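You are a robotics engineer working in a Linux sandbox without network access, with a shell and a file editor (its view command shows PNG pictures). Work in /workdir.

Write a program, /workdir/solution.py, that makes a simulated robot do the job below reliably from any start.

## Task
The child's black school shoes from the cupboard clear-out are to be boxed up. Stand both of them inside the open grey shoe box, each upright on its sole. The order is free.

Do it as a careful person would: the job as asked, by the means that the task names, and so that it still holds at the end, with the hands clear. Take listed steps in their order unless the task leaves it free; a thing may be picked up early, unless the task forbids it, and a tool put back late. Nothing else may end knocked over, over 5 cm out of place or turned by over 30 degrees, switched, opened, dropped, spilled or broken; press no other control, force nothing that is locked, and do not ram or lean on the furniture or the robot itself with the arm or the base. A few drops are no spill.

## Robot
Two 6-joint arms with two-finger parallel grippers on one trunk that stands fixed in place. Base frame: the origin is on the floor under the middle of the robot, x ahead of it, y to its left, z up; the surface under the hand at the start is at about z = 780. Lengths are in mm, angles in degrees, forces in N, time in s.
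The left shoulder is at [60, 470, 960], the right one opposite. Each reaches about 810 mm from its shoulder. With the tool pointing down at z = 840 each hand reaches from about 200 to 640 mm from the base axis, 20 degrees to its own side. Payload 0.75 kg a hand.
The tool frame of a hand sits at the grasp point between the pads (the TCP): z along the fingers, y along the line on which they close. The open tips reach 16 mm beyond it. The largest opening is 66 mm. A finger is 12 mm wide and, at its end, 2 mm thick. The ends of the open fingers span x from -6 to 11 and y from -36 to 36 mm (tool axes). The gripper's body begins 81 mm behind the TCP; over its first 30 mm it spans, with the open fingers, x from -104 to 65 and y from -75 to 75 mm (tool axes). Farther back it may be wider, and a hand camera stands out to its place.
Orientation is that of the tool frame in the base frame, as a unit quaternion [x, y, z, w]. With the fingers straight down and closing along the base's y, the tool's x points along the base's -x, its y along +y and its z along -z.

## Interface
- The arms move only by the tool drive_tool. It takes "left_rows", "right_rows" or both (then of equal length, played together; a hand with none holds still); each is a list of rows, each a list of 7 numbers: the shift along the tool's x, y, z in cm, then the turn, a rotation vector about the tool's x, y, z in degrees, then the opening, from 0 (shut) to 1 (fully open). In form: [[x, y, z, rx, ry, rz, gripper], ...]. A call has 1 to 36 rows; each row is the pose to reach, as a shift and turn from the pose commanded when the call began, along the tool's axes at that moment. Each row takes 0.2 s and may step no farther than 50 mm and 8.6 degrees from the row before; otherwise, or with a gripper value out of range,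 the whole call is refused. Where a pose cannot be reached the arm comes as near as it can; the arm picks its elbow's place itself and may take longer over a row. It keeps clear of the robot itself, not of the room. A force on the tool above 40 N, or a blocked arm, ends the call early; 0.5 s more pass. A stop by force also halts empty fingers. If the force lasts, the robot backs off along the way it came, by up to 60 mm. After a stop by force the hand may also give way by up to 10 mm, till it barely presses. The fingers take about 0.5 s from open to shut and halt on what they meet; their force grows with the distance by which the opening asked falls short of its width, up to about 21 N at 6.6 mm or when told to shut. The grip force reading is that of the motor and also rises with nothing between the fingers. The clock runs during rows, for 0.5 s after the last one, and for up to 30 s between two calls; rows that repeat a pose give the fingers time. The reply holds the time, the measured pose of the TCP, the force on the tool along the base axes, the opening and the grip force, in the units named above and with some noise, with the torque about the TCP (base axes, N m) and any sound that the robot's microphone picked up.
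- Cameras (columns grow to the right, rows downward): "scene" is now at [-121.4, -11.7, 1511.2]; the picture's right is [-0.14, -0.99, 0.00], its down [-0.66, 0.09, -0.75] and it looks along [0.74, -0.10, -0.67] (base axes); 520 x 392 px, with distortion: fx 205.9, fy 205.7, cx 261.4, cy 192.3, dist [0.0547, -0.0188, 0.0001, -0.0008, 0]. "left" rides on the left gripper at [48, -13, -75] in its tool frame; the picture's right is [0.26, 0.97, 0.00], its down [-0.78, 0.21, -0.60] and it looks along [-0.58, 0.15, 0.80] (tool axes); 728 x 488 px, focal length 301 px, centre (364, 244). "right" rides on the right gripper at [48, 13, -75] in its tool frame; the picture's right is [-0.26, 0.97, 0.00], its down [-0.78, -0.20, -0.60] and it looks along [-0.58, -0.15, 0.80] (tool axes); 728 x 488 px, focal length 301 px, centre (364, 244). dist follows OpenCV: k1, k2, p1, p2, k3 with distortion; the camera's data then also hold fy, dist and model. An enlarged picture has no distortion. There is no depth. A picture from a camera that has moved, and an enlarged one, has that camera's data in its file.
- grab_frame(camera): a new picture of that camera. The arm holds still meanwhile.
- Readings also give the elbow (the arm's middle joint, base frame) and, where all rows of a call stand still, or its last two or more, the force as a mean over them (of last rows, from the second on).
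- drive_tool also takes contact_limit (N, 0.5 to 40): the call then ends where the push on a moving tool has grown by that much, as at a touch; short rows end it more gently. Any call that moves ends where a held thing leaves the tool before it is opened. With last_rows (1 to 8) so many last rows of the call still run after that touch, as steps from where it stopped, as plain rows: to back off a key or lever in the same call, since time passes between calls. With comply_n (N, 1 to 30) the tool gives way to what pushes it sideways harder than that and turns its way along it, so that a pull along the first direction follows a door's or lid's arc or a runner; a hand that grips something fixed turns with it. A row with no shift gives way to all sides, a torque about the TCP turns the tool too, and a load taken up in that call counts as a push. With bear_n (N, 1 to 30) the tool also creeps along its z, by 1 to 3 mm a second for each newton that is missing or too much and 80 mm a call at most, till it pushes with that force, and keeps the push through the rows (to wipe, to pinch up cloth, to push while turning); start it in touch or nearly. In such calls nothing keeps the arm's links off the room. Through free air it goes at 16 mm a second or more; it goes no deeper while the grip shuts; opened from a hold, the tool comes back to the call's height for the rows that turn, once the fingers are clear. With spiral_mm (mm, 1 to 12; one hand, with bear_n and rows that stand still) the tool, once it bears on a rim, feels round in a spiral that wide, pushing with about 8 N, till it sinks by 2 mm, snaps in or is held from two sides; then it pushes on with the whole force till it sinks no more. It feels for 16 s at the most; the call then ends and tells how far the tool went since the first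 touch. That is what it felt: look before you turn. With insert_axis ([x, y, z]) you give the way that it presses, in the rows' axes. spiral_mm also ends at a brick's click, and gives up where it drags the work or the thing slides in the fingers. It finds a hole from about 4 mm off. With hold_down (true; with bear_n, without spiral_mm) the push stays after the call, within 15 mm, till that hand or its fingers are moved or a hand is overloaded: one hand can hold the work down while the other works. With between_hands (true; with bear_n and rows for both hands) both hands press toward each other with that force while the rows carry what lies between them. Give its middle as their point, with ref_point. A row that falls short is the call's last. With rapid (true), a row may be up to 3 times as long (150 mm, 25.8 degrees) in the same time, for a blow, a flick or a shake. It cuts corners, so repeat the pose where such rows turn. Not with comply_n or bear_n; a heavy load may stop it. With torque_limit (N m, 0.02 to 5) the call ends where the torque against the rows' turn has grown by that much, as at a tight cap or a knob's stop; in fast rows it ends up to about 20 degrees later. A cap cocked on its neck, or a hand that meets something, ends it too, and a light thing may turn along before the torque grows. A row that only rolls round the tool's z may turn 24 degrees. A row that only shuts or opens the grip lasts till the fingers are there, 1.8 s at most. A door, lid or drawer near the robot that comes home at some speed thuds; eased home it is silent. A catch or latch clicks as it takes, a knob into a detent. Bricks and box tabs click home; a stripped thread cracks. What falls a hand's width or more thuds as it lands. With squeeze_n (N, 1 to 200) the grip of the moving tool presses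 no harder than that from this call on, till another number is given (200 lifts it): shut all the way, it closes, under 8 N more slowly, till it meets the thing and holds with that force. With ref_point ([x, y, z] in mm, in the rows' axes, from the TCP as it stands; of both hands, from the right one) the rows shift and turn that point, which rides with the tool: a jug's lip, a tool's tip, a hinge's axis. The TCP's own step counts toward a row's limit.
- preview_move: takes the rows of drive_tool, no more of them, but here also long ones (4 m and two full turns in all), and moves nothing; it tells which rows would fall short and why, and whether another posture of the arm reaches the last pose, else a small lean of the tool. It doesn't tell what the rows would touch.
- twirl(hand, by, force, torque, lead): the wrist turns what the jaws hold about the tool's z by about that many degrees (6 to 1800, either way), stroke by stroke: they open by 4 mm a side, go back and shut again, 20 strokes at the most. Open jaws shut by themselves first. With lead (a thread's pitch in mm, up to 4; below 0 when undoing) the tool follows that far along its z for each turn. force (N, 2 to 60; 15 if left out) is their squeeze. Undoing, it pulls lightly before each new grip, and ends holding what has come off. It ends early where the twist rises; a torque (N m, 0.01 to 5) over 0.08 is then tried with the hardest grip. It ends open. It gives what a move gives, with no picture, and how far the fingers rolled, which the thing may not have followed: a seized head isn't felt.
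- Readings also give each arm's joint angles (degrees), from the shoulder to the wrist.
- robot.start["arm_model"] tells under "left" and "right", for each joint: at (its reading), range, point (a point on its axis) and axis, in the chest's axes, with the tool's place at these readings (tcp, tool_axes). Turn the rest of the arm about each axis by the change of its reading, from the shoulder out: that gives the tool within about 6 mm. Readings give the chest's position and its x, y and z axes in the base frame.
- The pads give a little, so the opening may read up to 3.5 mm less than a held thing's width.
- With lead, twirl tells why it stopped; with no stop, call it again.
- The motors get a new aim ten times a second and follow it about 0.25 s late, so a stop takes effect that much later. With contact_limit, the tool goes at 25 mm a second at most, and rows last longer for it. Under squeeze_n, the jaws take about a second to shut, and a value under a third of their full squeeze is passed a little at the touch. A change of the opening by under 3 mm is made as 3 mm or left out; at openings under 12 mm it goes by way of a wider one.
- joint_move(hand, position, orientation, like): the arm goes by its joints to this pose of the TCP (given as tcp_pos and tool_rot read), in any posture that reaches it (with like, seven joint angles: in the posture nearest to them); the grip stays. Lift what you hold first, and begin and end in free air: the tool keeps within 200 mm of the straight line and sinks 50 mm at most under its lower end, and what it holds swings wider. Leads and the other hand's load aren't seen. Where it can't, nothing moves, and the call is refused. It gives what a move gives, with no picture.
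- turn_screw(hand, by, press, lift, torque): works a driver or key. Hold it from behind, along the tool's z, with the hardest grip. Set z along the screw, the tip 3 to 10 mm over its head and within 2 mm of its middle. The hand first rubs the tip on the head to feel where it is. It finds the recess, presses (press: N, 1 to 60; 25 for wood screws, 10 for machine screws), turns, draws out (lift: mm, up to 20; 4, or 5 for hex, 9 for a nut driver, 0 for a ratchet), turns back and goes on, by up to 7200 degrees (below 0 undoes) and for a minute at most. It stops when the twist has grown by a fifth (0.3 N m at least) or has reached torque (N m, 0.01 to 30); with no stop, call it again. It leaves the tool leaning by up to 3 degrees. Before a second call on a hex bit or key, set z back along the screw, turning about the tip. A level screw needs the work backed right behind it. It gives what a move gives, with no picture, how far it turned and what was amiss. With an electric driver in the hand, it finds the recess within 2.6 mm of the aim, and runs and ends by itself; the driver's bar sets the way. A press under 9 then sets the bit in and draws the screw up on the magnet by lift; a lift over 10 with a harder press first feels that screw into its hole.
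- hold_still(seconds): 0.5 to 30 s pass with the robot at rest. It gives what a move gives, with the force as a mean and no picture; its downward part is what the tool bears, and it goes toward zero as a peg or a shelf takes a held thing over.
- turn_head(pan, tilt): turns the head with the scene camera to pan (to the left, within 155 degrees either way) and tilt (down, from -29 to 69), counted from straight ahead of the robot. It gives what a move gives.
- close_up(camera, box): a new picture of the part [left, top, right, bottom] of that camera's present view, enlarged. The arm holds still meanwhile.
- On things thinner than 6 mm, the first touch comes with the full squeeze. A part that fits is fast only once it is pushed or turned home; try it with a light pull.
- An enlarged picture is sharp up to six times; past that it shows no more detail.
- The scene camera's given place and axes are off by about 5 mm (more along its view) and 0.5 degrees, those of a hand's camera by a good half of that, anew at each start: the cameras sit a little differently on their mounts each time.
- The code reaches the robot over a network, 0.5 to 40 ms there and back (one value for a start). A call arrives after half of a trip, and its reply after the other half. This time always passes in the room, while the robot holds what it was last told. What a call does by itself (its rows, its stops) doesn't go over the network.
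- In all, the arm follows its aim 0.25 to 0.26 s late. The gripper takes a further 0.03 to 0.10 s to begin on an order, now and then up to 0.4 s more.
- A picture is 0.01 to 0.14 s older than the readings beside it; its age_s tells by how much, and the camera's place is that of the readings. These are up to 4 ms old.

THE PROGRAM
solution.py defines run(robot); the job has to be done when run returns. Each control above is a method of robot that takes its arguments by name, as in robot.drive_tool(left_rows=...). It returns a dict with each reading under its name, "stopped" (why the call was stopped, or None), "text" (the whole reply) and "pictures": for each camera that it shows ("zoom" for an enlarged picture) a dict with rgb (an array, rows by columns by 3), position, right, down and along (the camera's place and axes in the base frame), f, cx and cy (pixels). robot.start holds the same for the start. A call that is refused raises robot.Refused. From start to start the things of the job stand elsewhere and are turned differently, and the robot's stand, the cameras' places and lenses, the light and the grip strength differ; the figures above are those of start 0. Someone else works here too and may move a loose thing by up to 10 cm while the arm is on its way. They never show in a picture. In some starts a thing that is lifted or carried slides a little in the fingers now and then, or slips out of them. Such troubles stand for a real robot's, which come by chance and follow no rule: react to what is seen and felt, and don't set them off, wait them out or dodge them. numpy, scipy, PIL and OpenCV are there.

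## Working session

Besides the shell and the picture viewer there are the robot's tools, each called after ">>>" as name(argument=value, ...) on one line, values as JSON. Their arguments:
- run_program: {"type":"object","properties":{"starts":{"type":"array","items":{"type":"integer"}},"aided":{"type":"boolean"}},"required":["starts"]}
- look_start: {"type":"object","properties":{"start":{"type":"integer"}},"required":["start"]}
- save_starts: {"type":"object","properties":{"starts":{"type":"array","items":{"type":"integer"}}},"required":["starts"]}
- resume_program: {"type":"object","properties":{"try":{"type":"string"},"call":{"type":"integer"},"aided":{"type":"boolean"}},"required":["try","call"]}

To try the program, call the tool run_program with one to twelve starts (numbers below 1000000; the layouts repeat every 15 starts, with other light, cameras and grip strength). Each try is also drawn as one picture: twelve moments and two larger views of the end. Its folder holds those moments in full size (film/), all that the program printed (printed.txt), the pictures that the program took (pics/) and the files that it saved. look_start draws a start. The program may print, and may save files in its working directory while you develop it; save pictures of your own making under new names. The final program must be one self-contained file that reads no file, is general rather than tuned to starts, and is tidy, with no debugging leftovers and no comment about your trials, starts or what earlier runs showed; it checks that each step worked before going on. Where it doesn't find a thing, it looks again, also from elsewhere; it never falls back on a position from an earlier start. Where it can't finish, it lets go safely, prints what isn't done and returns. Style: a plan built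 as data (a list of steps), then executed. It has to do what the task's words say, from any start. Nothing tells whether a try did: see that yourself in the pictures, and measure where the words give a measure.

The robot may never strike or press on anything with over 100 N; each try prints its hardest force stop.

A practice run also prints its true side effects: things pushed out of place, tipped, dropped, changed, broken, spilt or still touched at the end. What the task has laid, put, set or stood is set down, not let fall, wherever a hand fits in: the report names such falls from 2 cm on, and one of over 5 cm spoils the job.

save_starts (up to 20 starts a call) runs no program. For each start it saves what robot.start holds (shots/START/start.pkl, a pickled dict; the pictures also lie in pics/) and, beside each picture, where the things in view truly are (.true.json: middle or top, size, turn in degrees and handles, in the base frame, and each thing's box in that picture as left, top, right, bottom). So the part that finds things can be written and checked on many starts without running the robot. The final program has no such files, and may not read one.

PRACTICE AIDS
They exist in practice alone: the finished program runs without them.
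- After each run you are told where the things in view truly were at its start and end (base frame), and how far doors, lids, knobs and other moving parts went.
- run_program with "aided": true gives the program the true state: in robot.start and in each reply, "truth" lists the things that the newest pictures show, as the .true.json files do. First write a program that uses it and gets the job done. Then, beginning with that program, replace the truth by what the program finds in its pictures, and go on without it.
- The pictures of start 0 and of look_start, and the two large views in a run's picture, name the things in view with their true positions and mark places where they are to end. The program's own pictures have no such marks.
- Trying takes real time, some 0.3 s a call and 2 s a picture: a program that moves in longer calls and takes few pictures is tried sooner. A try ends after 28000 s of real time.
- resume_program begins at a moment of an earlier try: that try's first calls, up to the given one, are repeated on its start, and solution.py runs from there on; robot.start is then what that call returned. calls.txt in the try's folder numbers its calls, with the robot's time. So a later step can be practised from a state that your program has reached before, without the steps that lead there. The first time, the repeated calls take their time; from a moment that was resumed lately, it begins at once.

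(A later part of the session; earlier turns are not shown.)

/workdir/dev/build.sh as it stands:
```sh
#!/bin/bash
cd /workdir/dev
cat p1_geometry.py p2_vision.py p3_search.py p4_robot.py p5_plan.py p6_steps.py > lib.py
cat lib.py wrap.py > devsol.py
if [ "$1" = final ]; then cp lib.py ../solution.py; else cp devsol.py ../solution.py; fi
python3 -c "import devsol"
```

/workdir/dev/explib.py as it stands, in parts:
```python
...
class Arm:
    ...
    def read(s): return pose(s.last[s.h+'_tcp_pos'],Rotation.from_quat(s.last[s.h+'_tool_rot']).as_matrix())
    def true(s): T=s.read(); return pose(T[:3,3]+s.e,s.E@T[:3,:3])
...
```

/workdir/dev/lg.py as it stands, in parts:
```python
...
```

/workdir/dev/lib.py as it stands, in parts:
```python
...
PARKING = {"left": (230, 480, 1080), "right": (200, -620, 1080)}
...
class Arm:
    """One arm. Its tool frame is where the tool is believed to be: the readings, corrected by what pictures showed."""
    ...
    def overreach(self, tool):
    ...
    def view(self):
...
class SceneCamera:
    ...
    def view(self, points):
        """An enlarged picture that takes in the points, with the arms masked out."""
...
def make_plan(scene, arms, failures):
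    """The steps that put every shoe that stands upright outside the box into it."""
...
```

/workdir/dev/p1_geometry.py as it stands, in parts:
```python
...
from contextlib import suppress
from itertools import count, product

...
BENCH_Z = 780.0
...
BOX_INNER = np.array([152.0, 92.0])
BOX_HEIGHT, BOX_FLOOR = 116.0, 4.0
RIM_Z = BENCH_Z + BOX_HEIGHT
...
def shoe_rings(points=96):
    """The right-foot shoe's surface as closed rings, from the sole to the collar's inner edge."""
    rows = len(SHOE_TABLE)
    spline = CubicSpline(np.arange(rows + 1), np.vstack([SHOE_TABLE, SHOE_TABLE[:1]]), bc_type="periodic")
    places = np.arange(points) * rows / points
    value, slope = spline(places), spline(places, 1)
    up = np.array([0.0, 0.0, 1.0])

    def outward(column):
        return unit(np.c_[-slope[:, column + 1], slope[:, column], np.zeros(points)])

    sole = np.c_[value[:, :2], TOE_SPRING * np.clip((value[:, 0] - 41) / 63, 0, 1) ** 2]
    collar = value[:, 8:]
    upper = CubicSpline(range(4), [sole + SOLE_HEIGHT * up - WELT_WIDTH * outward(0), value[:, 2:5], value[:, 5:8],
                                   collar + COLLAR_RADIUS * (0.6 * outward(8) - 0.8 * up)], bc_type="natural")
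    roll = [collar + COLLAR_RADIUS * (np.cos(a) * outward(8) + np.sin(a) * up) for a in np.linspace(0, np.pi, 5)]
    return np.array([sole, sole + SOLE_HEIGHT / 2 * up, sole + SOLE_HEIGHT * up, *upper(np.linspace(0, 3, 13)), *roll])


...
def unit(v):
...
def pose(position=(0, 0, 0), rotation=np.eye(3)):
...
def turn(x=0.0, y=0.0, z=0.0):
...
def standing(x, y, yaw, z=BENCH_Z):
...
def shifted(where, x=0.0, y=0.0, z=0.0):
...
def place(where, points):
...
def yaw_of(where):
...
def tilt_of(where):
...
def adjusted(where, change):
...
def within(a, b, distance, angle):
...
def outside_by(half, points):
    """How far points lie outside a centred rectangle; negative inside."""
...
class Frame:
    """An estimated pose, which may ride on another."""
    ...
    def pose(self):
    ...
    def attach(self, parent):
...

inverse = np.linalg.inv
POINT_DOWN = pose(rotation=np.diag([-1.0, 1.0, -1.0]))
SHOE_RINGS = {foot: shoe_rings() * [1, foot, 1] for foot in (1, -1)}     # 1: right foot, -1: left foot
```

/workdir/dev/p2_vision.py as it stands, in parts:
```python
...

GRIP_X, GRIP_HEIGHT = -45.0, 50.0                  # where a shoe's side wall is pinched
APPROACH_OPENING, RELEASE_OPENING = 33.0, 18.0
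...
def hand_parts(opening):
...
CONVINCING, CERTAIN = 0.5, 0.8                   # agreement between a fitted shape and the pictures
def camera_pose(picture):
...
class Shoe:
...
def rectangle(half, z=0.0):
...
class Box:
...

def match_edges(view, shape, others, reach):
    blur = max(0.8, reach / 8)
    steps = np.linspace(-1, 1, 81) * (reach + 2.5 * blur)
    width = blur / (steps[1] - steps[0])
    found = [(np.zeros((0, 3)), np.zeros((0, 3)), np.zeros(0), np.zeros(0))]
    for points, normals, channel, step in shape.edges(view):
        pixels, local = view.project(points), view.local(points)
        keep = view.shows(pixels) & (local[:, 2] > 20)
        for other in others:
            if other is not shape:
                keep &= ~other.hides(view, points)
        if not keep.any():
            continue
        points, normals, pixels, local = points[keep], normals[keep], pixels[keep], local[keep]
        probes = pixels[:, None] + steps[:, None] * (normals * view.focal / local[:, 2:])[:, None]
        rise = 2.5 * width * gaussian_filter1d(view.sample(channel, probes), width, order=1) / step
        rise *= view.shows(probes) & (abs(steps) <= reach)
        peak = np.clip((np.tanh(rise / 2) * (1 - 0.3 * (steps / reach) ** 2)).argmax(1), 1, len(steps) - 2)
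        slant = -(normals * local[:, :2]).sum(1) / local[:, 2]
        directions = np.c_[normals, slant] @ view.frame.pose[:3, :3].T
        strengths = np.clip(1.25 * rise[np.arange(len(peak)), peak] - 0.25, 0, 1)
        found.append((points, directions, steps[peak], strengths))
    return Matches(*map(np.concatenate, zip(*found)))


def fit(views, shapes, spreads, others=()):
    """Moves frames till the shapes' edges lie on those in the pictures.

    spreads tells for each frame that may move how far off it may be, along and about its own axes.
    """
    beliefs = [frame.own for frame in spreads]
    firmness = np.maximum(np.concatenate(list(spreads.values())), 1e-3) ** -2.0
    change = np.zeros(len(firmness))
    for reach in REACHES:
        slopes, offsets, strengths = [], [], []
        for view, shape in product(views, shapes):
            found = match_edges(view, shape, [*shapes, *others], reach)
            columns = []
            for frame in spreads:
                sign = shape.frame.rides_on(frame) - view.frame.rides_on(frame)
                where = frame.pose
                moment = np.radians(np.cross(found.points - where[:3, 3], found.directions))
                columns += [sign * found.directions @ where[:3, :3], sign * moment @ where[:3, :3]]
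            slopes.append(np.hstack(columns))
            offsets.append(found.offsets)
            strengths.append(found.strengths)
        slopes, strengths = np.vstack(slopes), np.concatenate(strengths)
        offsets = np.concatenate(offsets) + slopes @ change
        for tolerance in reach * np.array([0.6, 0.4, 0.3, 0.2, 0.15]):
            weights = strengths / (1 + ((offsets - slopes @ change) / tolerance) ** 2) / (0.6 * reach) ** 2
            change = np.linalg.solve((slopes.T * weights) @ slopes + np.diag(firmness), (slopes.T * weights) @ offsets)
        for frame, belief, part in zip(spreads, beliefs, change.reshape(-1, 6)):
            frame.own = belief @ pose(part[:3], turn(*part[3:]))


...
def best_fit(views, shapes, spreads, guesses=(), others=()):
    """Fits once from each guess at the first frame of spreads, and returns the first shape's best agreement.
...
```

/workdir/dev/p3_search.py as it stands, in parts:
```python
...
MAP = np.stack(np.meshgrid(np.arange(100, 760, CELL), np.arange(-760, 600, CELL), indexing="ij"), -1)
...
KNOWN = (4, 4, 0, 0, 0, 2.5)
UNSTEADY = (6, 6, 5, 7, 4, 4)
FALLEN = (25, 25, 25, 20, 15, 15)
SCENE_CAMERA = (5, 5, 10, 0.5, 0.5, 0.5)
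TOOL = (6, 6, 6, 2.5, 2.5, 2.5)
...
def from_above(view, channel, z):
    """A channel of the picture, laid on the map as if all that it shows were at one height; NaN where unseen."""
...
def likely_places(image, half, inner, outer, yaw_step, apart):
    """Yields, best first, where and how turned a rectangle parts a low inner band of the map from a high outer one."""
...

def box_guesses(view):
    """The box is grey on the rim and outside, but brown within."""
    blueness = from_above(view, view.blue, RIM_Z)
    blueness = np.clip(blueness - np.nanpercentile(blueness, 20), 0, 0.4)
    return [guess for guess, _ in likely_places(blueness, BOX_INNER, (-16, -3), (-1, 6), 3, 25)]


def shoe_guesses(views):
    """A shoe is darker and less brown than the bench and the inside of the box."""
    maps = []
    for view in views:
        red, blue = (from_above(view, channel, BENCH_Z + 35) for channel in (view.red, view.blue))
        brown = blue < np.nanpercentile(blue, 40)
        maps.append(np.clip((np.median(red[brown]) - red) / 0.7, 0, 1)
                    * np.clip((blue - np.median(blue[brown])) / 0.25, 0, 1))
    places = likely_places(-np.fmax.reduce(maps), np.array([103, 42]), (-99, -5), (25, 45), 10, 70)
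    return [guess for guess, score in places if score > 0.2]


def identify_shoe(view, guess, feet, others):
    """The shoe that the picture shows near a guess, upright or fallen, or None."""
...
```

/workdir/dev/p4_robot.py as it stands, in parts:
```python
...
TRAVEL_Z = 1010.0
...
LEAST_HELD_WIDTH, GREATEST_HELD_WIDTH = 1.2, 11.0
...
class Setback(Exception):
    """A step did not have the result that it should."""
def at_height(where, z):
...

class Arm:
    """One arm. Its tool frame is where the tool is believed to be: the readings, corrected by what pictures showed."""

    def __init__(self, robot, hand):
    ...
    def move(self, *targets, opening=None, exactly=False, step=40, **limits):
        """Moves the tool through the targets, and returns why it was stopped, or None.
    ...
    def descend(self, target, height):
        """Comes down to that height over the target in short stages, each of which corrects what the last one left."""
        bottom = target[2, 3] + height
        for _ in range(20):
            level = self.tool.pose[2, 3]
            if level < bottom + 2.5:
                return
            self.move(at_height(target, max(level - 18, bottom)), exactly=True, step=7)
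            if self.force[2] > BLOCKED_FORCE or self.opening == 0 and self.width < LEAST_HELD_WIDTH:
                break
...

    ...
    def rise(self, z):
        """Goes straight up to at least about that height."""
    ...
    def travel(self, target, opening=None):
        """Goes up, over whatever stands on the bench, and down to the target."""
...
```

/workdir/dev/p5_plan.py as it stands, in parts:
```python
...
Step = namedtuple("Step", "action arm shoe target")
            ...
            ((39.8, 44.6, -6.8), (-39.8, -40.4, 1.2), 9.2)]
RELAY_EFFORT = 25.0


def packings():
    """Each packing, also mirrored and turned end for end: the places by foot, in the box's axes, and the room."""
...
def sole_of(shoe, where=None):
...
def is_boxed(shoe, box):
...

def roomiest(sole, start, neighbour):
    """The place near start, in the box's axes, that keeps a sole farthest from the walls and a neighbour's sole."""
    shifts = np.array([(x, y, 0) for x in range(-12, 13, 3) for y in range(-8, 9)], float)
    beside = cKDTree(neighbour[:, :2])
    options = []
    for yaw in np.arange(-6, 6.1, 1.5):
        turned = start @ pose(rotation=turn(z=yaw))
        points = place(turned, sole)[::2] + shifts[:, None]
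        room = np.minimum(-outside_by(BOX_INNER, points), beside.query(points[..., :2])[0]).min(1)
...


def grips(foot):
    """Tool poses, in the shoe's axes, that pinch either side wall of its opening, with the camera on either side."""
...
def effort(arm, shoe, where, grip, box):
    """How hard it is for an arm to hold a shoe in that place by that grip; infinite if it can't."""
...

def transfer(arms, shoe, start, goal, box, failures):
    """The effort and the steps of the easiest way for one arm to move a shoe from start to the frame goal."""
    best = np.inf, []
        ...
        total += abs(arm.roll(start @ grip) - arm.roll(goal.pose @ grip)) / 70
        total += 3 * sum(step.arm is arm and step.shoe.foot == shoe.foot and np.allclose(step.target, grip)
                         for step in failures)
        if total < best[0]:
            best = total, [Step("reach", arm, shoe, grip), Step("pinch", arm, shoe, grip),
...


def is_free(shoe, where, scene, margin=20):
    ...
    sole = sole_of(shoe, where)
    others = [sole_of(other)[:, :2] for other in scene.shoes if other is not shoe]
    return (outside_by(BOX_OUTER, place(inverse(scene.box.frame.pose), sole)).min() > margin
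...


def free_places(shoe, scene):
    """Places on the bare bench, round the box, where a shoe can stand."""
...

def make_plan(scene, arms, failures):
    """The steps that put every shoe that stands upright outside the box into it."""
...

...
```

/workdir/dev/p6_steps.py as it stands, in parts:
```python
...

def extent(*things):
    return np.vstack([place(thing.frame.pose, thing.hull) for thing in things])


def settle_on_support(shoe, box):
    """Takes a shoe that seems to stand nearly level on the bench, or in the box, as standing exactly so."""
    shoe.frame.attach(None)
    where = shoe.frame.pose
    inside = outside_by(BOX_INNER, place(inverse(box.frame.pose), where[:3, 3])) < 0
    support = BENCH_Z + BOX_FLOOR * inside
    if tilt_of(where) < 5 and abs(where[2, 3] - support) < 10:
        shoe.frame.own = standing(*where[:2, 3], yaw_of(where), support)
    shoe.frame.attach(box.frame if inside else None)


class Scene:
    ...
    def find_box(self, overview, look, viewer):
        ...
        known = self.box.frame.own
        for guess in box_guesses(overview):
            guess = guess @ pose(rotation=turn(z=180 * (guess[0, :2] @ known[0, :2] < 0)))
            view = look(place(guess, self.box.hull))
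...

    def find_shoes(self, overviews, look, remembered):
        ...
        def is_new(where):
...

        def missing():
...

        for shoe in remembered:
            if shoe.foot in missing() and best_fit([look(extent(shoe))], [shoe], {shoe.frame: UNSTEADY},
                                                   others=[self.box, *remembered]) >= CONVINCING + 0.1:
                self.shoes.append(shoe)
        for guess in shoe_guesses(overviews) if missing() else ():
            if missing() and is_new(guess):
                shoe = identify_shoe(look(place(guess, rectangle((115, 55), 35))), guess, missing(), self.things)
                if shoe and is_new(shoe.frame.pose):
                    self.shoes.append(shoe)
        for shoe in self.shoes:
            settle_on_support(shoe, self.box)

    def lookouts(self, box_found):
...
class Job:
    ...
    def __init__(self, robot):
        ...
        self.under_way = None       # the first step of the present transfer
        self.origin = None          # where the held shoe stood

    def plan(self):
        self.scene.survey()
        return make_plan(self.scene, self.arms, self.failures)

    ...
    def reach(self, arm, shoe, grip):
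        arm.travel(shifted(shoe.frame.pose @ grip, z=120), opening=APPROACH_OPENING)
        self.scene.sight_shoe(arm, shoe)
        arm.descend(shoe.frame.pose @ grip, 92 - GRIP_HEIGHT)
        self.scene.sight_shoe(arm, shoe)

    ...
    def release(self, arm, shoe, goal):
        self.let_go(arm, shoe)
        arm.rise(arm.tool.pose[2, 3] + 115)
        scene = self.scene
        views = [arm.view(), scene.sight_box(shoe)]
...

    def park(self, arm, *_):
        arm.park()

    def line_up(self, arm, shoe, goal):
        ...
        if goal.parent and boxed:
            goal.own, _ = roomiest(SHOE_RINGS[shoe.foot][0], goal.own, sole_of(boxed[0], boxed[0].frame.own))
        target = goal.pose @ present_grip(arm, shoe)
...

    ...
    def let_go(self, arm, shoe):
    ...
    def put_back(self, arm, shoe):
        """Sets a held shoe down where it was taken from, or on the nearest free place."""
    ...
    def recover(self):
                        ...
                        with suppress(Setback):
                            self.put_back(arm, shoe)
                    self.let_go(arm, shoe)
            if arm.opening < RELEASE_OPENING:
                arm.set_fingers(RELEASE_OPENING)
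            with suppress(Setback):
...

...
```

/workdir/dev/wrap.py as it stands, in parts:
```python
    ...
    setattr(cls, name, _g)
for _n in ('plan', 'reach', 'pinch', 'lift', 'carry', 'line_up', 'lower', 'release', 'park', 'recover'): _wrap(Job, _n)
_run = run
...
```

```bash
cd /workdir/dev; python3 - <<'EOF'
def sub(path, old, new):
    s=open(path).read(); assert s.count(old)==1,(path,old,s.count(old)); open(path,'w').write(s.replace(old,new))
s=open('p3_search.py').read(); a=s.index('def box_guesses'); b=s.index('def shoe_guesses')
open('p3_search.py','w').write(s[:a]+'''def box_guesses(view):
    """The box is brown or dark within, but grey on its thin rim and outside."""
    red, blue = (from_above(view, channel, RIM_Z) for channel in (view.red, view.blue))
    grey = np.clip((blue - np.nanpercentile(blue, 20)) / 0.35, 0, 1)
    greyer_than_beside = np.tanh((blue - cv2.GaussianBlur(blue, (0, 0), 2)) / 0.06)
    image = np.where(red < np.nanmedian(red) - 0.9, -0.3, grey + greyer_than_beside)
    for guess, _ in likely_places(image, BOX_INNER, (-12, -3), (-1, 5), 2, 25):
        yield guess


'''+s[b:])
sub('p6_steps.py','''        for guess in box_guesses(overview):
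''','''        for guess in chain([known] if known[2, 3] else [], box_guesses(overview)):
''')
sub('p1_geometry.py','import count, product','import chain, count, product')
EOF
./build.sh; ls ../shots/0/pics; cat > tplan.py <<'EOF'
from off import *
import time
class R: pass
def scene_for(s):
    st=pickle.load(open(f'/workdir/shots/{s}/start.pkl','rb')); r=R(); r.start=st
    T=json.load(open(f'/workdir/shots/{s}/pics/000_scene.true.json')); T=T if isinstance(T,list) else T['things']
    sc=R(); b=[t for t in T if t['name']=='shoe box'][0]; c=b.get('centre') or b.get('top')
    sc.box=Box(Frame(standing(*c[:2],b['yaw'])))
    sc.shoes=[Shoe(Frame(standing(*t['centre'][:2],t['yaw'])),1 if t['centre'][1]>c[1] else -1) for t in T if t['name']=='school shoe']
    p=st['pictures']['scene']; cp=camera_pose(p)
    sc.bench=outside_by(np.array([200,520]),MAP-(c[0]+30,c[1]-60))<0
    return sc,[Arm(r,h) for h in PARKING]
if __name__=='__main__':
  for s in range(15):
    try: sc,arms=scene_for(s)
    except Exception as e: print(s,'no',e); continue
    for gh in map(float,sys.argv[1:]):
        lib.GRIP_HEIGHT=gh; t=time.time(); plan=make_plan(sc,arms,[]); out=[]
        for st in plan:
            if st.action=='reach': grip=st.target
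            if st.action=='carry':
                tool=st.target.pose@grip; c=place(tool,hand_parts(18)).reshape(-1,3); fw=-outside_by(BOX_INNER,place(inverse(sc.box.frame.pose),c))
                rim=np.minimum(10-fw,RIM_Z+12-c[:,2]).max() if st.target.parent else -99
                out.append(f"{st.arm.hand[0]}{st.shoe.foot:+d} y{grip[1,3]:.0f} {'heel' if grip[0,0]<0 else 'toe'} at {st.target.own[:2,3].round()} {yaw_of(st.target.own):.0f} over {st.arm.overreach(tool):.0f} rim {rim:.0f}")
        print(s,gh,len(sc.shoes),' | '.join(out),'%.1fs'%(time.time()-t))
EOF
python3 tplan.py 50 43
```

```text
000_left.json
000_left.png
000_left.true.json
000_right.json
000_right.png
000_right.true.json
000_scene.json
000_scene.png
000_scene.true.json
0 50.0 2 r-1 y-24 toe at [40. 41.] -8 over -4 rim -7 | l+1 y-26 toe at [-41. -27.] -16 over -51 rim 3 3.9s
0 43.0 2 r-1 y-24 toe at [40. 41.] -8 over -5 rim 0 | l+1 y-26 toe at [-41. -27.] -16 over -51 rim 3 4.0s
1 50.0 2 r-1 y26 heel at [ 40. -45.] 7 over -8 rim -7 | l+1 y-26 toe at [-40.  40.] -1 over -36 rim -7 6.9s
1 43.0 2 r-1 y26 heel at [ 40. -45.] 7 over -9 rim 0 | l+1 y-26 toe at [-40.  40.] -1 over -37 rim 0 6.8s
2 50.0 2 l+1 y24 toe at [290.  51.] 67 over -87 rim -99 | r+1 y24 heel at [-36.  37.] -171 over -138 rim -7 | r-1 y26 toe at [ 35. -40.] 7 over -96 rim -7 9.4s
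2 43.0 2 l+1 y24 heel at [340.  31.] -23 over -107 rim -99 | r+1 y-26 toe at [-35. -40.] 173 over -117 rim 0 | r-1 y-24 toe at [37. 37.] -9 over -121 rim 0 11.6s
3 50.0 2 l+1 y24 toe at [-41. -27.] -16 over 2 rim -7 | r-1 y-24 heel at [40. 41.] -8 over -10 rim -7 9.2s
3 43.0 2 l+1 y24 toe at [-41. -27.] -16 over 1 rim 0 | r-1 y-24 heel at [40. 41.] -8 over -11 rim 0 7.6s
4 50.0 2 l+1 y-26 toe at [41. 27.] 164 over -72 rim 3 | r-1 y-24 heel at [-40. -41.] 172 over -70 rim -7 2.2s
4 43.0 2 l+1 y-26 toe at [41. 27.] 164 over -73 rim 3 | r-1 y-24 heel at [-40. -41.] 172 over -70 rim 0 1.8s
5 50.0 2 r-1 y-24 heel at [40. 41.] -8 over -58 rim -7 | l+1 y24 toe at [-41. -27.] -16 over -66 rim -7 1.3s
5 43.0 2 r-1 y-24 heel at [40. 41.] -8 over -59 rim 0 | l+1 y24 toe at [-41. -27.] -16 over -67 rim 0 1.2s
6 50.0 2 l+1 y24 heel at [ 40. -41.] 8 over -53 rim -7 | r-1 y26 toe at [-41.  27.] 16 over -34 rim 3 3.9s
6 43.0 2 l+1 y24 heel at [ 40. -41.] 8 over -54 rim 0 | r-1 y26 toe at [-41.  27.] 16 over -34 rim 3 4.5s
7 50.0 2 l+1 y24 toe at [365.  41.] 38 over -70 rim -99 | r+1 y-26 toe at [-35. -40.] 173 over -83 rim -7 | r-1 y-24 heel at [37. 37.] -9 over -84 rim -7 9.2s
7 43.0 2 l+1 y24 heel at [340.  61.] 68 over -75 rim -99 | r+1 y24 heel at [-36.  37.] -171 over -104 rim 0 | r-1 y26 toe at [ 35. -40.] 7 over -63 rim 0 9.4s
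8 50.0 2 r-1 y26 toe at [40. 40.] -179 over -1 rim -7 | l+1 y-26 heel at [-40. -45.] 173 over -39 rim -7 7.3s
8 43.0 2 r-1 y26 toe at [40. 40.] -179 over -2 rim 0 | l+1 y-26 heel at [-40. -45.] 173 over -40 rim 0 8.6s
9 50.0 2 l+1 y-26 heel at [-40. -45.] 173 over -17 rim -7 | r-1 y26 toe at [40. 40.] -179 over -54 rim -7 3.5s
9 43.0 2 l+1 y-26 heel at [-40. -45.] 173 over -18 rim 0 | r-1 y26 toe at [40. 40.] -179 over -55 rim 0 4.2s
10 50.0 2 r-1 y-24 toe at [40. 41.] -8 over -84 rim -7 | l+1 y-26 toe at [-41. -27.] -16 over -13 rim 3 4.5s
10 43.0 2 r-1 y-24 toe at [40. 41.] -8 over -85 rim 0 | l+1 y-26 toe at [-41. -27.] -16 over -14 rim 3 4.4s
11 50.0 2 l+1 y-26 heel at [35. 40.] -7 over -15 rim -7 | r-1 y-24 heel at [-36. -37.] 171 over -39 rim -7 3.1s
11 43.0 2 l+1 y-26 heel at [35. 40.] -7 over -16 rim 0 | r-1 y-24 heel at [-36. -37.] 171 over -40 rim 0 2.2s
12 50.0 2 l+1 y-26 heel at [41. 27.] 164 over -27 rim 6 | r-1 y-24 heel at [-40. -41.] 172 over -44 rim -7 2.7s
12 43.0 2 l+1 y-26 toe at [41. 27.] 164 over -28 rim 3 | r-1 y-24 heel at [-40. -41.] 172 over -45 rim 0 2.7s
13 50.0 2 l+1 y24 heel at [-36.  37.] -171 over 15 rim -7 | r-1 y26 heel at [ 35. -40.] 7 over -29 rim -7 4.0s
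13 43.0 2 l+1 y24 heel at [-36.  37.] -171 over 14 rim 0 | r-1 y26 heel at [ 35. -40.] 7 over -30 rim 0 4.3s
14 50.0 2 l+1 y24 toe at [-41. -27.] -16 over -19 rim -7 | r-1 y-24 heel at [40. 41.] -8 over -43 rim -7 6.6s
14 43.0 2 l+1 y24 toe at [-41. -27.] -16 over -20 rim 0 | r-1 y-24 heel at [40. 41.] -8 over -44 rim 0 7.8s
```

```bash
cd /workdir/dev; python3 - <<'EOF'
def sub(path, old, new):
    s=open(path).read(); assert s.count(old)==1,(path,old,s.count(old)); open(path,'w').write(s.replace(old,new))
sub('p2_vision.py','GRIP_X, GRIP_HEIGHT = -45.0, 50.0','GRIP_X, GRIP_HEIGHT = -45.0, 43.0')
sub('p2_vision.py','how far off it may be, along and about its own axes.','how far off it may be, along and about its parent\'s axes.')
sub('p2_vision.py','''                where = frame.pose
                moment = np.radians(np.cross(found.points - where[:3, 3], found.directions))
                columns += [sign * found.directions @ where[:3, :3], sign * moment @ where[:3, :3]]
''','''                axes = sign * (frame.parent.pose[:3, :3] if frame.parent else np.eye(3))
                moment = np.radians(np.cross(found.points - frame.pose[:3, 3], found.directions))
                columns += [found.directions @ axes, moment @ axes]
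''')
sub('p2_vision.py','frame.own = belief @ pose(part[:3], turn(*part[3:]))','frame.own = adjusted(belief, pose(part[:3], turn(*part[3:])))')
sub('p2_vision.py','''def match_edges(''','''def extent(*shapes):
    return np.vstack([place(shape.frame.pose, shape.hull) for shape in shapes])


def match_edges(''')
sub('p6_steps.py','''def extent(*things):
    return np.vstack([place(thing.frame.pose, thing.hull) for thing in things])


''','')
sub('p3_search.py','UNSTEADY = (6, 6, 5, 7, 4, 4)\nFALLEN = (25, 25, 25, 20, 15, 15)\nSCENE_CAMERA = (5, 5, 10, 0.5, 0.5, 0.5)','UNSTEADY = (6, 6, 4, 5, 5, 4)\nFALLEN = (30, 30, 12, 15, 15, 15)\nSCENE_CAMERA = (7, 5, 7, 0.5, 0.5, 0.5)')
sub('p1_geometry.py','inverse = np.linalg.inv\n','inverse = np.linalg.inv\nUP = np.array([0.0, 0.0, 1.0])\n')
sub('p1_geometry.py','    up = np.array([0.0, 0.0, 1.0])\n','')
s=open('p1_geometry.py').read()
import re
s=re.sub(r'\* up\b','* UP',s); open('p1_geometry.py','w').write(s)
sub('p6_steps.py','''    """Takes a shoe that seems to stand nearly level on the bench, or in the box, as standing exactly so."""
    shoe.frame.attach(None)
    where = shoe.frame.pose
    inside = outside_by(BOX_INNER, place(inverse(box.frame.pose), where[:3, 3])) < 0
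    support = BENCH_Z + BOX_FLOOR * inside
    if tilt_of(where) < 5 and abs(where[2, 3] - support) < 10:
        shoe.frame.own = standing(*where[:2, 3], yaw_of(where), support)
    shoe.frame.attach(box.frame if inside else None)
''','''    """Takes a shoe that seems nearly level as level, and one that nearly touches the bench or the box as touching."""
    shoe.frame.attach(None)
    where = shoe.frame.pose
    inside = outside_by(BOX_INNER, place(inverse(box.frame.pose), where[:3, 3])) < 0
    if tilt_of(where) < 4:
        shoe.frame.own = standing(*where[:2, 3], yaw_of(where), where[2, 3])
    gap = extent(shoe)[:, 2].min() - BENCH_Z - BOX_FLOOR * inside
    if gap < 14:
        shoe.frame.own = shifted(shoe.frame.own, z=-gap)
    shoe.frame.attach(box.frame if inside else None)
''')
sub('p6_steps.py','''        for shoe in remembered:
            if shoe.foot in missing() and best_fit([look(extent(shoe))], [shoe], {shoe.frame: UNSTEADY},
                                                   others=[self.box, *remembered]) >= CONVINCING + 0.1:
                self.shoes.append(shoe)
        for guess in shoe_guesses(overviews) if missing() else ():
            if missing() and is_new(guess):
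                shoe = identify_shoe(look(place(guess, rectangle((115, 55), 35))), guess, missing(), self.things)
                if shoe and is_new(shoe.frame.pose):
                    self.shoes.append(shoe)
        for shoe in self.shoes:
            settle_on_support(shoe, self.box)
''','''        def add(shoe, view):
            settle_on_support(shoe, self.box)
            best_fit([view], [shoe], {shoe.frame: KNOWN}, others=self.things)
            self.shoes.append(shoe)

        for shoe in remembered:
            if shoe.foot in missing():
                view = look(extent(shoe))
                if best_fit([view], [shoe], {shoe.frame: UNSTEADY}, others=[self.box, *remembered]) >= CONVINCING + 0.1:
                    add(shoe, view)
        for guess in shoe_guesses(overviews) if missing() else ():
            if missing() and is_new(guess):
                view = look(place(guess, rectangle((125, 65), 35)))
                shoe = identify_shoe(view, guess, missing(), self.things)
                if shoe and is_new(shoe.frame.pose):
                    add(shoe, view)
''')
# arm: come down along the fingers
sub('p4_robot.py','''        """Comes down to that height over the target in short stages, each of which corrects what the last one left."""
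        bottom = target[2, 3] + height
        for _ in range(20):
            level = self.tool.pose[2, 3]
            if level < bottom + 2.5:
                return
            self.move(at_height(target, max(level - 18, bottom)), exactly=True, step=7)
''','''        """Comes along the fingers to that height over the target, in stages that each correct what the last left."""
        for _ in range(20):
            level = (target - self.tool.pose)[:3, 3] @ target[:3, 2]
            if level < height + 2.5:
                return
            self.move(backed_off(target, max(level - 18, height)), exactly=True, step=7)
''')
sub('p4_robot.py','''class Arm:
''','''def backed_off(tool, distance):
    return tool @ pose((0, 0, -distance))


class Arm:
''')
sub('p6_steps.py','arm.travel(shifted(shoe.frame.pose @ grip, z=120), opening','arm.travel(backed_off(shoe.frame.pose @ grip, 120), opening')
sub('p6_steps.py','arm.descend(shoe.frame.pose @ grip, 92 - GRIP_HEIGHT)','arm.descend(shoe.frame.pose @ grip, 50)')
# plan
sub('p5_plan.py','others = [sole_of(other)[:, :2] for other in scene.shoes if other is not shoe]','others = [extent(other)[:, :2] for other in scene.shoes if other is not shoe]')
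sub('p5_plan.py','''        total += 3 * sum(step.arm is arm and step.shoe.foot == shoe.foot and np.allclose(step.target, grip)
                         for step in failures)
''','''        total += 3 * times_failed(arm, shoe, grip, failures)
''')
sub('p5_plan.py','''def transfer(''','''def times_failed(arm, shoe, grip, failures):
    return sum(step.arm is arm and step.shoe.foot == shoe.foot and within(step.target, grip, 20, 30)
               for step in failures)


def transfer(''')
s=open('p5_plan.py').read(); a=s.index('def make_plan')
s=s[:a]+'''def rolling_stroke(shoe):
    """The places of a point high on a fallen shoe while this rolls over the edge toward its sole, and that direction."""
    where, points = shoe.frame.pose, extent(shoe)
    along = unit(where[:3, 0] * (1, 1, 0))
    across = np.cross(along, UP)
    across *= -np.sign(across @ where[:3, 2])
    pivot = points[(points @ (across - 2 * UP)).argmax()]
    middle = points[abs(shoe.hull[:, 0] - PUSH_X) < 25]
    contact = middle[(middle @ (UP - across)).argmax()]
    contact = contact + along * (along @ (place(where, np.array([PUSH_X, 0, 0])) - contact))
    return [pivot + turn(*(angle * np.cross(UP, across))) @ (contact - pivot) for angle in range(0, 61, 10)], across


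def righting(arms, shoe, box, failures):
    """The steps of the easiest way to roll a fallen shoe over with the fingertips."""
    (contact, *_), across = rolling_stroke(shoe)
    best = np.inf, []
    for arm, camera in product(arms, (0, 180)):
        tool = pose(contact - PUSH_RUN_UP * across, turn(z=np.degrees(np.arctan2(across[1], across[0])) + camera))
        grip = inverse(shoe.frame.pose) @ tool @ POINT_DOWN
        total = effort(arm, shoe, shoe.frame.pose, grip, box) + 3 * times_failed(arm, shoe, grip, failures)
        if total < best[0]:
            best = total, [Step("reach", arm, shoe, grip), Step("roll_over", arm, shoe, grip),
                           Step("park", arm, None, None)]
    return best[1]


def boxing(scene, arms, waiting, failures):
    """The steps of the easiest way to stand the waiting shoes in the box, beside any that is to stay there."""
    box = scene.box
    staying = [shoe for shoe in scene.shoes if shoe not in waiting and shoe.frame.parent]
    spots = {}

    def easiest_way(shoe, goal):
        direct = transfer(arms, shoe, shoe.frame.pose, goal, box, failures)
        if direct[0] < RELAY_EFFORT or not any(effort(arm, shoe, goal.pose, grip, box) < RELAY_EFFORT
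                                               for arm in arms for grip in grips(shoe.foot)):
            return direct
        if shoe not in spots:
            there = [(spot, transfer(arms, shoe, shoe.frame.pose, Frame(spot), box, failures))
                     for spot in free_places(shoe, scene)]
            spots[shoe] = [(spot, way) for spot, way in there if way[1]]
        ways = [direct]
        for spot, (first_effort, first_steps) in spots[shoe]:
            second_effort, second_steps = transfer(arms, shoe, spot, goal, box, failures)
            ways.append((RELAY_EFFORT + first_effort + second_effort, first_steps + second_steps))
        return min(ways, key=lambda way: way[0])

    best = np.inf, []
    for places, room in packings():
        for neighbour, shoe in product(staying, waiting):
            places[shoe.foot], room = roomiest(shoe, places[shoe.foot], neighbour)
        if room > LEAST_ROOM:
            ways = {shoe: easiest_way(shoe, Frame(places[shoe.foot], box.frame)) for shoe in waiting}
            order = sorted(waiting, key=lambda shoe: (not shoe.frame.parent, -ways[shoe][0]))
            total = sum(ways[shoe][0] for shoe in order) + 150 / room
            if total < best[0]:
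                best = total, [step for shoe in order for step in ways[shoe][1]]
    return best[1]


def make_plan(scene, arms, failures, dropped):
    """The next steps: a fallen shoe is righted first, and a boxed one is moved only if it fell in or is in the way."""
    for shoe in scene.shoes:
        if tilt_of(shoe.frame.pose) > STEEPEST_GRIP and (steps := righting(arms, shoe, scene.box, failures)):
            return steps
    upright = [shoe for shoe in scene.shoes if tilt_of(shoe.frame.pose) <= STEEPEST_GRIP]
    waiting = [shoe for shoe in upright if shoe.foot in dropped or not is_boxed(shoe, scene.box)]
    for shoes in (waiting, upright, *([shoe] for shoe in waiting)) if waiting else ():
        if steps := boxing(scene, arms, shoes, failures):
            return steps
    return []
'''
open('p5_plan.py','w').write(s)
sub('p5_plan.py','RELAY_EFFORT = 25.0\n','''LEAST_ROOM = 3.0
RELAY_EFFORT = 25.0               # of setting a shoe down for the other hand
STEEPEST_GRIP = 48.0              # a shoe that leans farther is rolled over before it is taken
PUSH_X, PUSH_RUN_UP = -20.0, 26.0     # where along a fallen shoe the fingers push, and from how far
''')
sub('p5_plan.py','''def roomiest(sole, start, neighbour):
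    """The place near start, in the box's axes, that keeps a sole farthest from the walls and a neighbour's sole."""
    shifts = np.array([(x, y, 0) for x in range(-12, 13, 3) for y in range(-8, 9)], float)
    beside = cKDTree(neighbour[:, :2])
''','''def roomiest(shoe, start, neighbour):
    """The place near start, in the box's axes, that keeps a shoe farthest from the walls and its neighbour."""
    shifts = np.array([(x, y, 0) for x in range(-12, 13, 3) for y in range(-8, 9)], float)
    beside = cKDTree(sole_of(neighbour, neighbour.frame.own)[:, :2])
''')
sub('p5_plan.py','points = place(turned, sole)[::2]','points = sole_of(shoe, turned)[::2]')
sub('p6_steps.py','goal.own, _ = roomiest(SHOE_RINGS[shoe.foot][0], goal.own, sole_of(boxed[0], boxed[0].frame.own))','goal.own, _ = roomiest(shoe, goal.own, boxed[0])')
sub('p6_steps.py','self.arms, self.failures)','self.arms, self.failures, self.dropped)')
sub('p6_steps.py','''        self.origin = None  ''','''        self.dropped = set()        # the feet of the shoes that have fallen since they were last set down
        self.origin = None  ''')
sub('p6_steps.py','''        self.let_go(arm, shoe)
        arm.rise(''','''        self.let_go(arm, shoe)
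        self.dropped.discard(shoe.foot)
        arm.rise(''')
sub('p6_steps.py','''                            self.put_back(arm, shoe)
''','''                            self.put_back(arm, shoe)
                    if arm.width < LEAST_HELD_WIDTH:
                        self.dropped.add(shoe.foot)
''')
sub('p6_steps.py','''    def park(self, arm, *_):''','''    def roll_over(self, arm, shoe, grip):
        start = shoe.frame.pose @ grip
        arm.descend(start, 0)
        stroke = [pose(point - 6 * across, start[:3, :3]) for points, across in [rolling_stroke(shoe)] for point in points]
        arm.move(*stroke, step=5)
        arm.rise(TRAVEL_Z)
        if best_fit([arm.view(), self.scene.camera.view(extent(shoe))], [shoe], {shoe.frame: KNOWN, arm.tool: TOOL},
                    others=self.scene.things) > CERTAIN:
            raise Setback("the shoe did not roll over")

    def park(self, arm, *_):''')
sub('wrap.py',"'release', 'park'","'release', 'roll_over', 'park'")
EOF
./build.sh; grep -n "drive_tool" ../runs/010_start14/calls.txt | sed -n '30,40p'; python3 lg.py ../runs/010_start14 50 64 -v | cut -c1-140
```

```text
70:70 58.9 s drive_tool
72:72 60.2 s drive_tool
73:73 61.4 s drive_tool
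74:74 62.1 s drive_tool
75:75 63.5 s drive_tool
77:77 66.0 s drive_tool
80:80 68.8 s drive_tool
83:83 71.5 s drive_tool
86:86 72.9 s drive_tool
87:87 74.1 s drive_tool
88:88 75.2 s drive_tool
 #50 t=41.9 move/drive left 10 [375.6 235.4 1023.2] F [1.9, 0.2, -10.2] w 4.7 33.1
 FIT sight_load/sight_box [52] Box 0.82 [0.82] [371.4 -65.6 780 ] yaw -15.3 tilt 0 | d [0.3 0.1 -0 -0 -0 -0 ] 0.1s
 FIT lift/sight_load [51, 52] Shoe 1 0.85 [0.77, 0.92] [393.4 199.8 953.5] yaw -128.8 tilt 9.8 | d [2.7 5.3 -38.5 0.8 -9.1 -4 ] [3.5 2.6 -9.
 belief 1 [393.4 199.8 953.5] yaw -128.8 tilt 9.8 in box [-48.7 261.8 173.5] yaw -113.5 tilt 9.8
 truth [393, 204, 987] -129 9 [936, 1037] in box [-55.1 260.9] -113 ([374, -62], -16)
 truth [347, -326, 815] 62 0 [780, 850] in box [46.8 -261.2] 78 ([374, -62], -16)
 #53 t=44 move/drive left 10 [379.9 294.3 1027.5] F [0.6, -1.1, 0.5] w 0 25.8 stopped in row 3 (left hand): the held thing left the tool; th
== recover
 #54 t=45.4 set_fingers/drive left 3 [380 294.4 1027.4] F [0.2, -1.1, 1.1] w 17.9 0.1
 #55 t=48.9 move/drive left 15 [229.3 477.5 1085.3] F [10, -0.5, 5.8] w 17.9 0
 truth [487, 191, 815] -117 96 [758, 873] in box [0 0] 0 []
 FIT survey/find_box [59] Box 0.18 [0] [371.4 -65.6 780 ] yaw -15.3 tilt 0 | d 0.1s
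 FIT survey/find_box [60] Box 0.82 [0.82] [370 -66.5 780 ] yaw -15.3 tilt 0 | d 0.1s
 FIT survey/find_shoes [61] Shoe 1 0 [0] [406.5 260.7 780 ] yaw -112.7 tilt 0 | d [0 0 0 0 0 0] 0.1s
 FIT survey/find_shoes [62] Shoe -1 0.87 [0.87] [346.3 -331.2 780.9] yaw 62.2 tilt 0.5 | d [-1.6 -1.1 0.9 -0.5 0 -0.2] 0.1s
 FIT find_shoes/identify_shoe [63] Shoe 1 0.88 [0.88] [456 201.9 811.9] yaw -123.5 tilt 96.5 | d 0.1s
== reach right -1 [-25 26.5 50 ] yaw 3 tilt 0
 #64 t=53.2 move/drive right 10 [310.2 -334.5 953.7] F [2.5, -0.6, 6.2] w 33.1 0.1
```

```bash
cd /workdir/dev; ls; wc -l p*.py wrap.py; cat build.sh; ls ../runs 2>/dev/null | tail -30; ls /workdir
```

```text
a.png
b.png
base.py
boxdata.pkl
boxdata.py
build.sh
data.py
devsol.py
exp_a.py
exp_grip.py
exp_lib.py
explib.py
grip.py
joints.py
lg.py
lib.py
m0.png
m9.png
off.py
old1
p1_geometry.py
p2_vision.py
p3_search.py
p4_robot.py
p5_plan.py
p6_steps.py
shape.pkl
shape.py
show.py
t.py
t1.py
t2.py
table.txt
tplan.py
viz.py
wrap.py
  150 p1_geometry.py
  263 p2_vision.py
   84 p3_search.py
  194 p4_robot.py
  188 p5_plan.py
  338 p6_steps.py
   78 wrap.py
 1295 total
#!/bin/bash
cd /workdir/dev
cat p1_geometry.py p2_vision.py p3_search.py p4_robot.py p5_plan.py p6_steps.py > lib.py
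cat lib.py wrap.py > devsol.py
if [ "$1" = final ]; then cp lib.py ../solution.py; else cp devsol.py ../solution.py; fi
python3 -c "import devsol"
003_start2
003_start3
003_start4
003_start5
003_start6
003_start7
003_start8
003_start9
004_start13
005_start1
006_start14
006_start8
007_start4
008_start4
009_start1
009_start14
009_start2
009_start3
009_start4
009_start9
010_start14
010_start2
010_start3
010_start9
011_start2
011_start3
011_start9
012_start2
012_start3
012_start9
dev
pics
runs
shots
solution.py
start0
```

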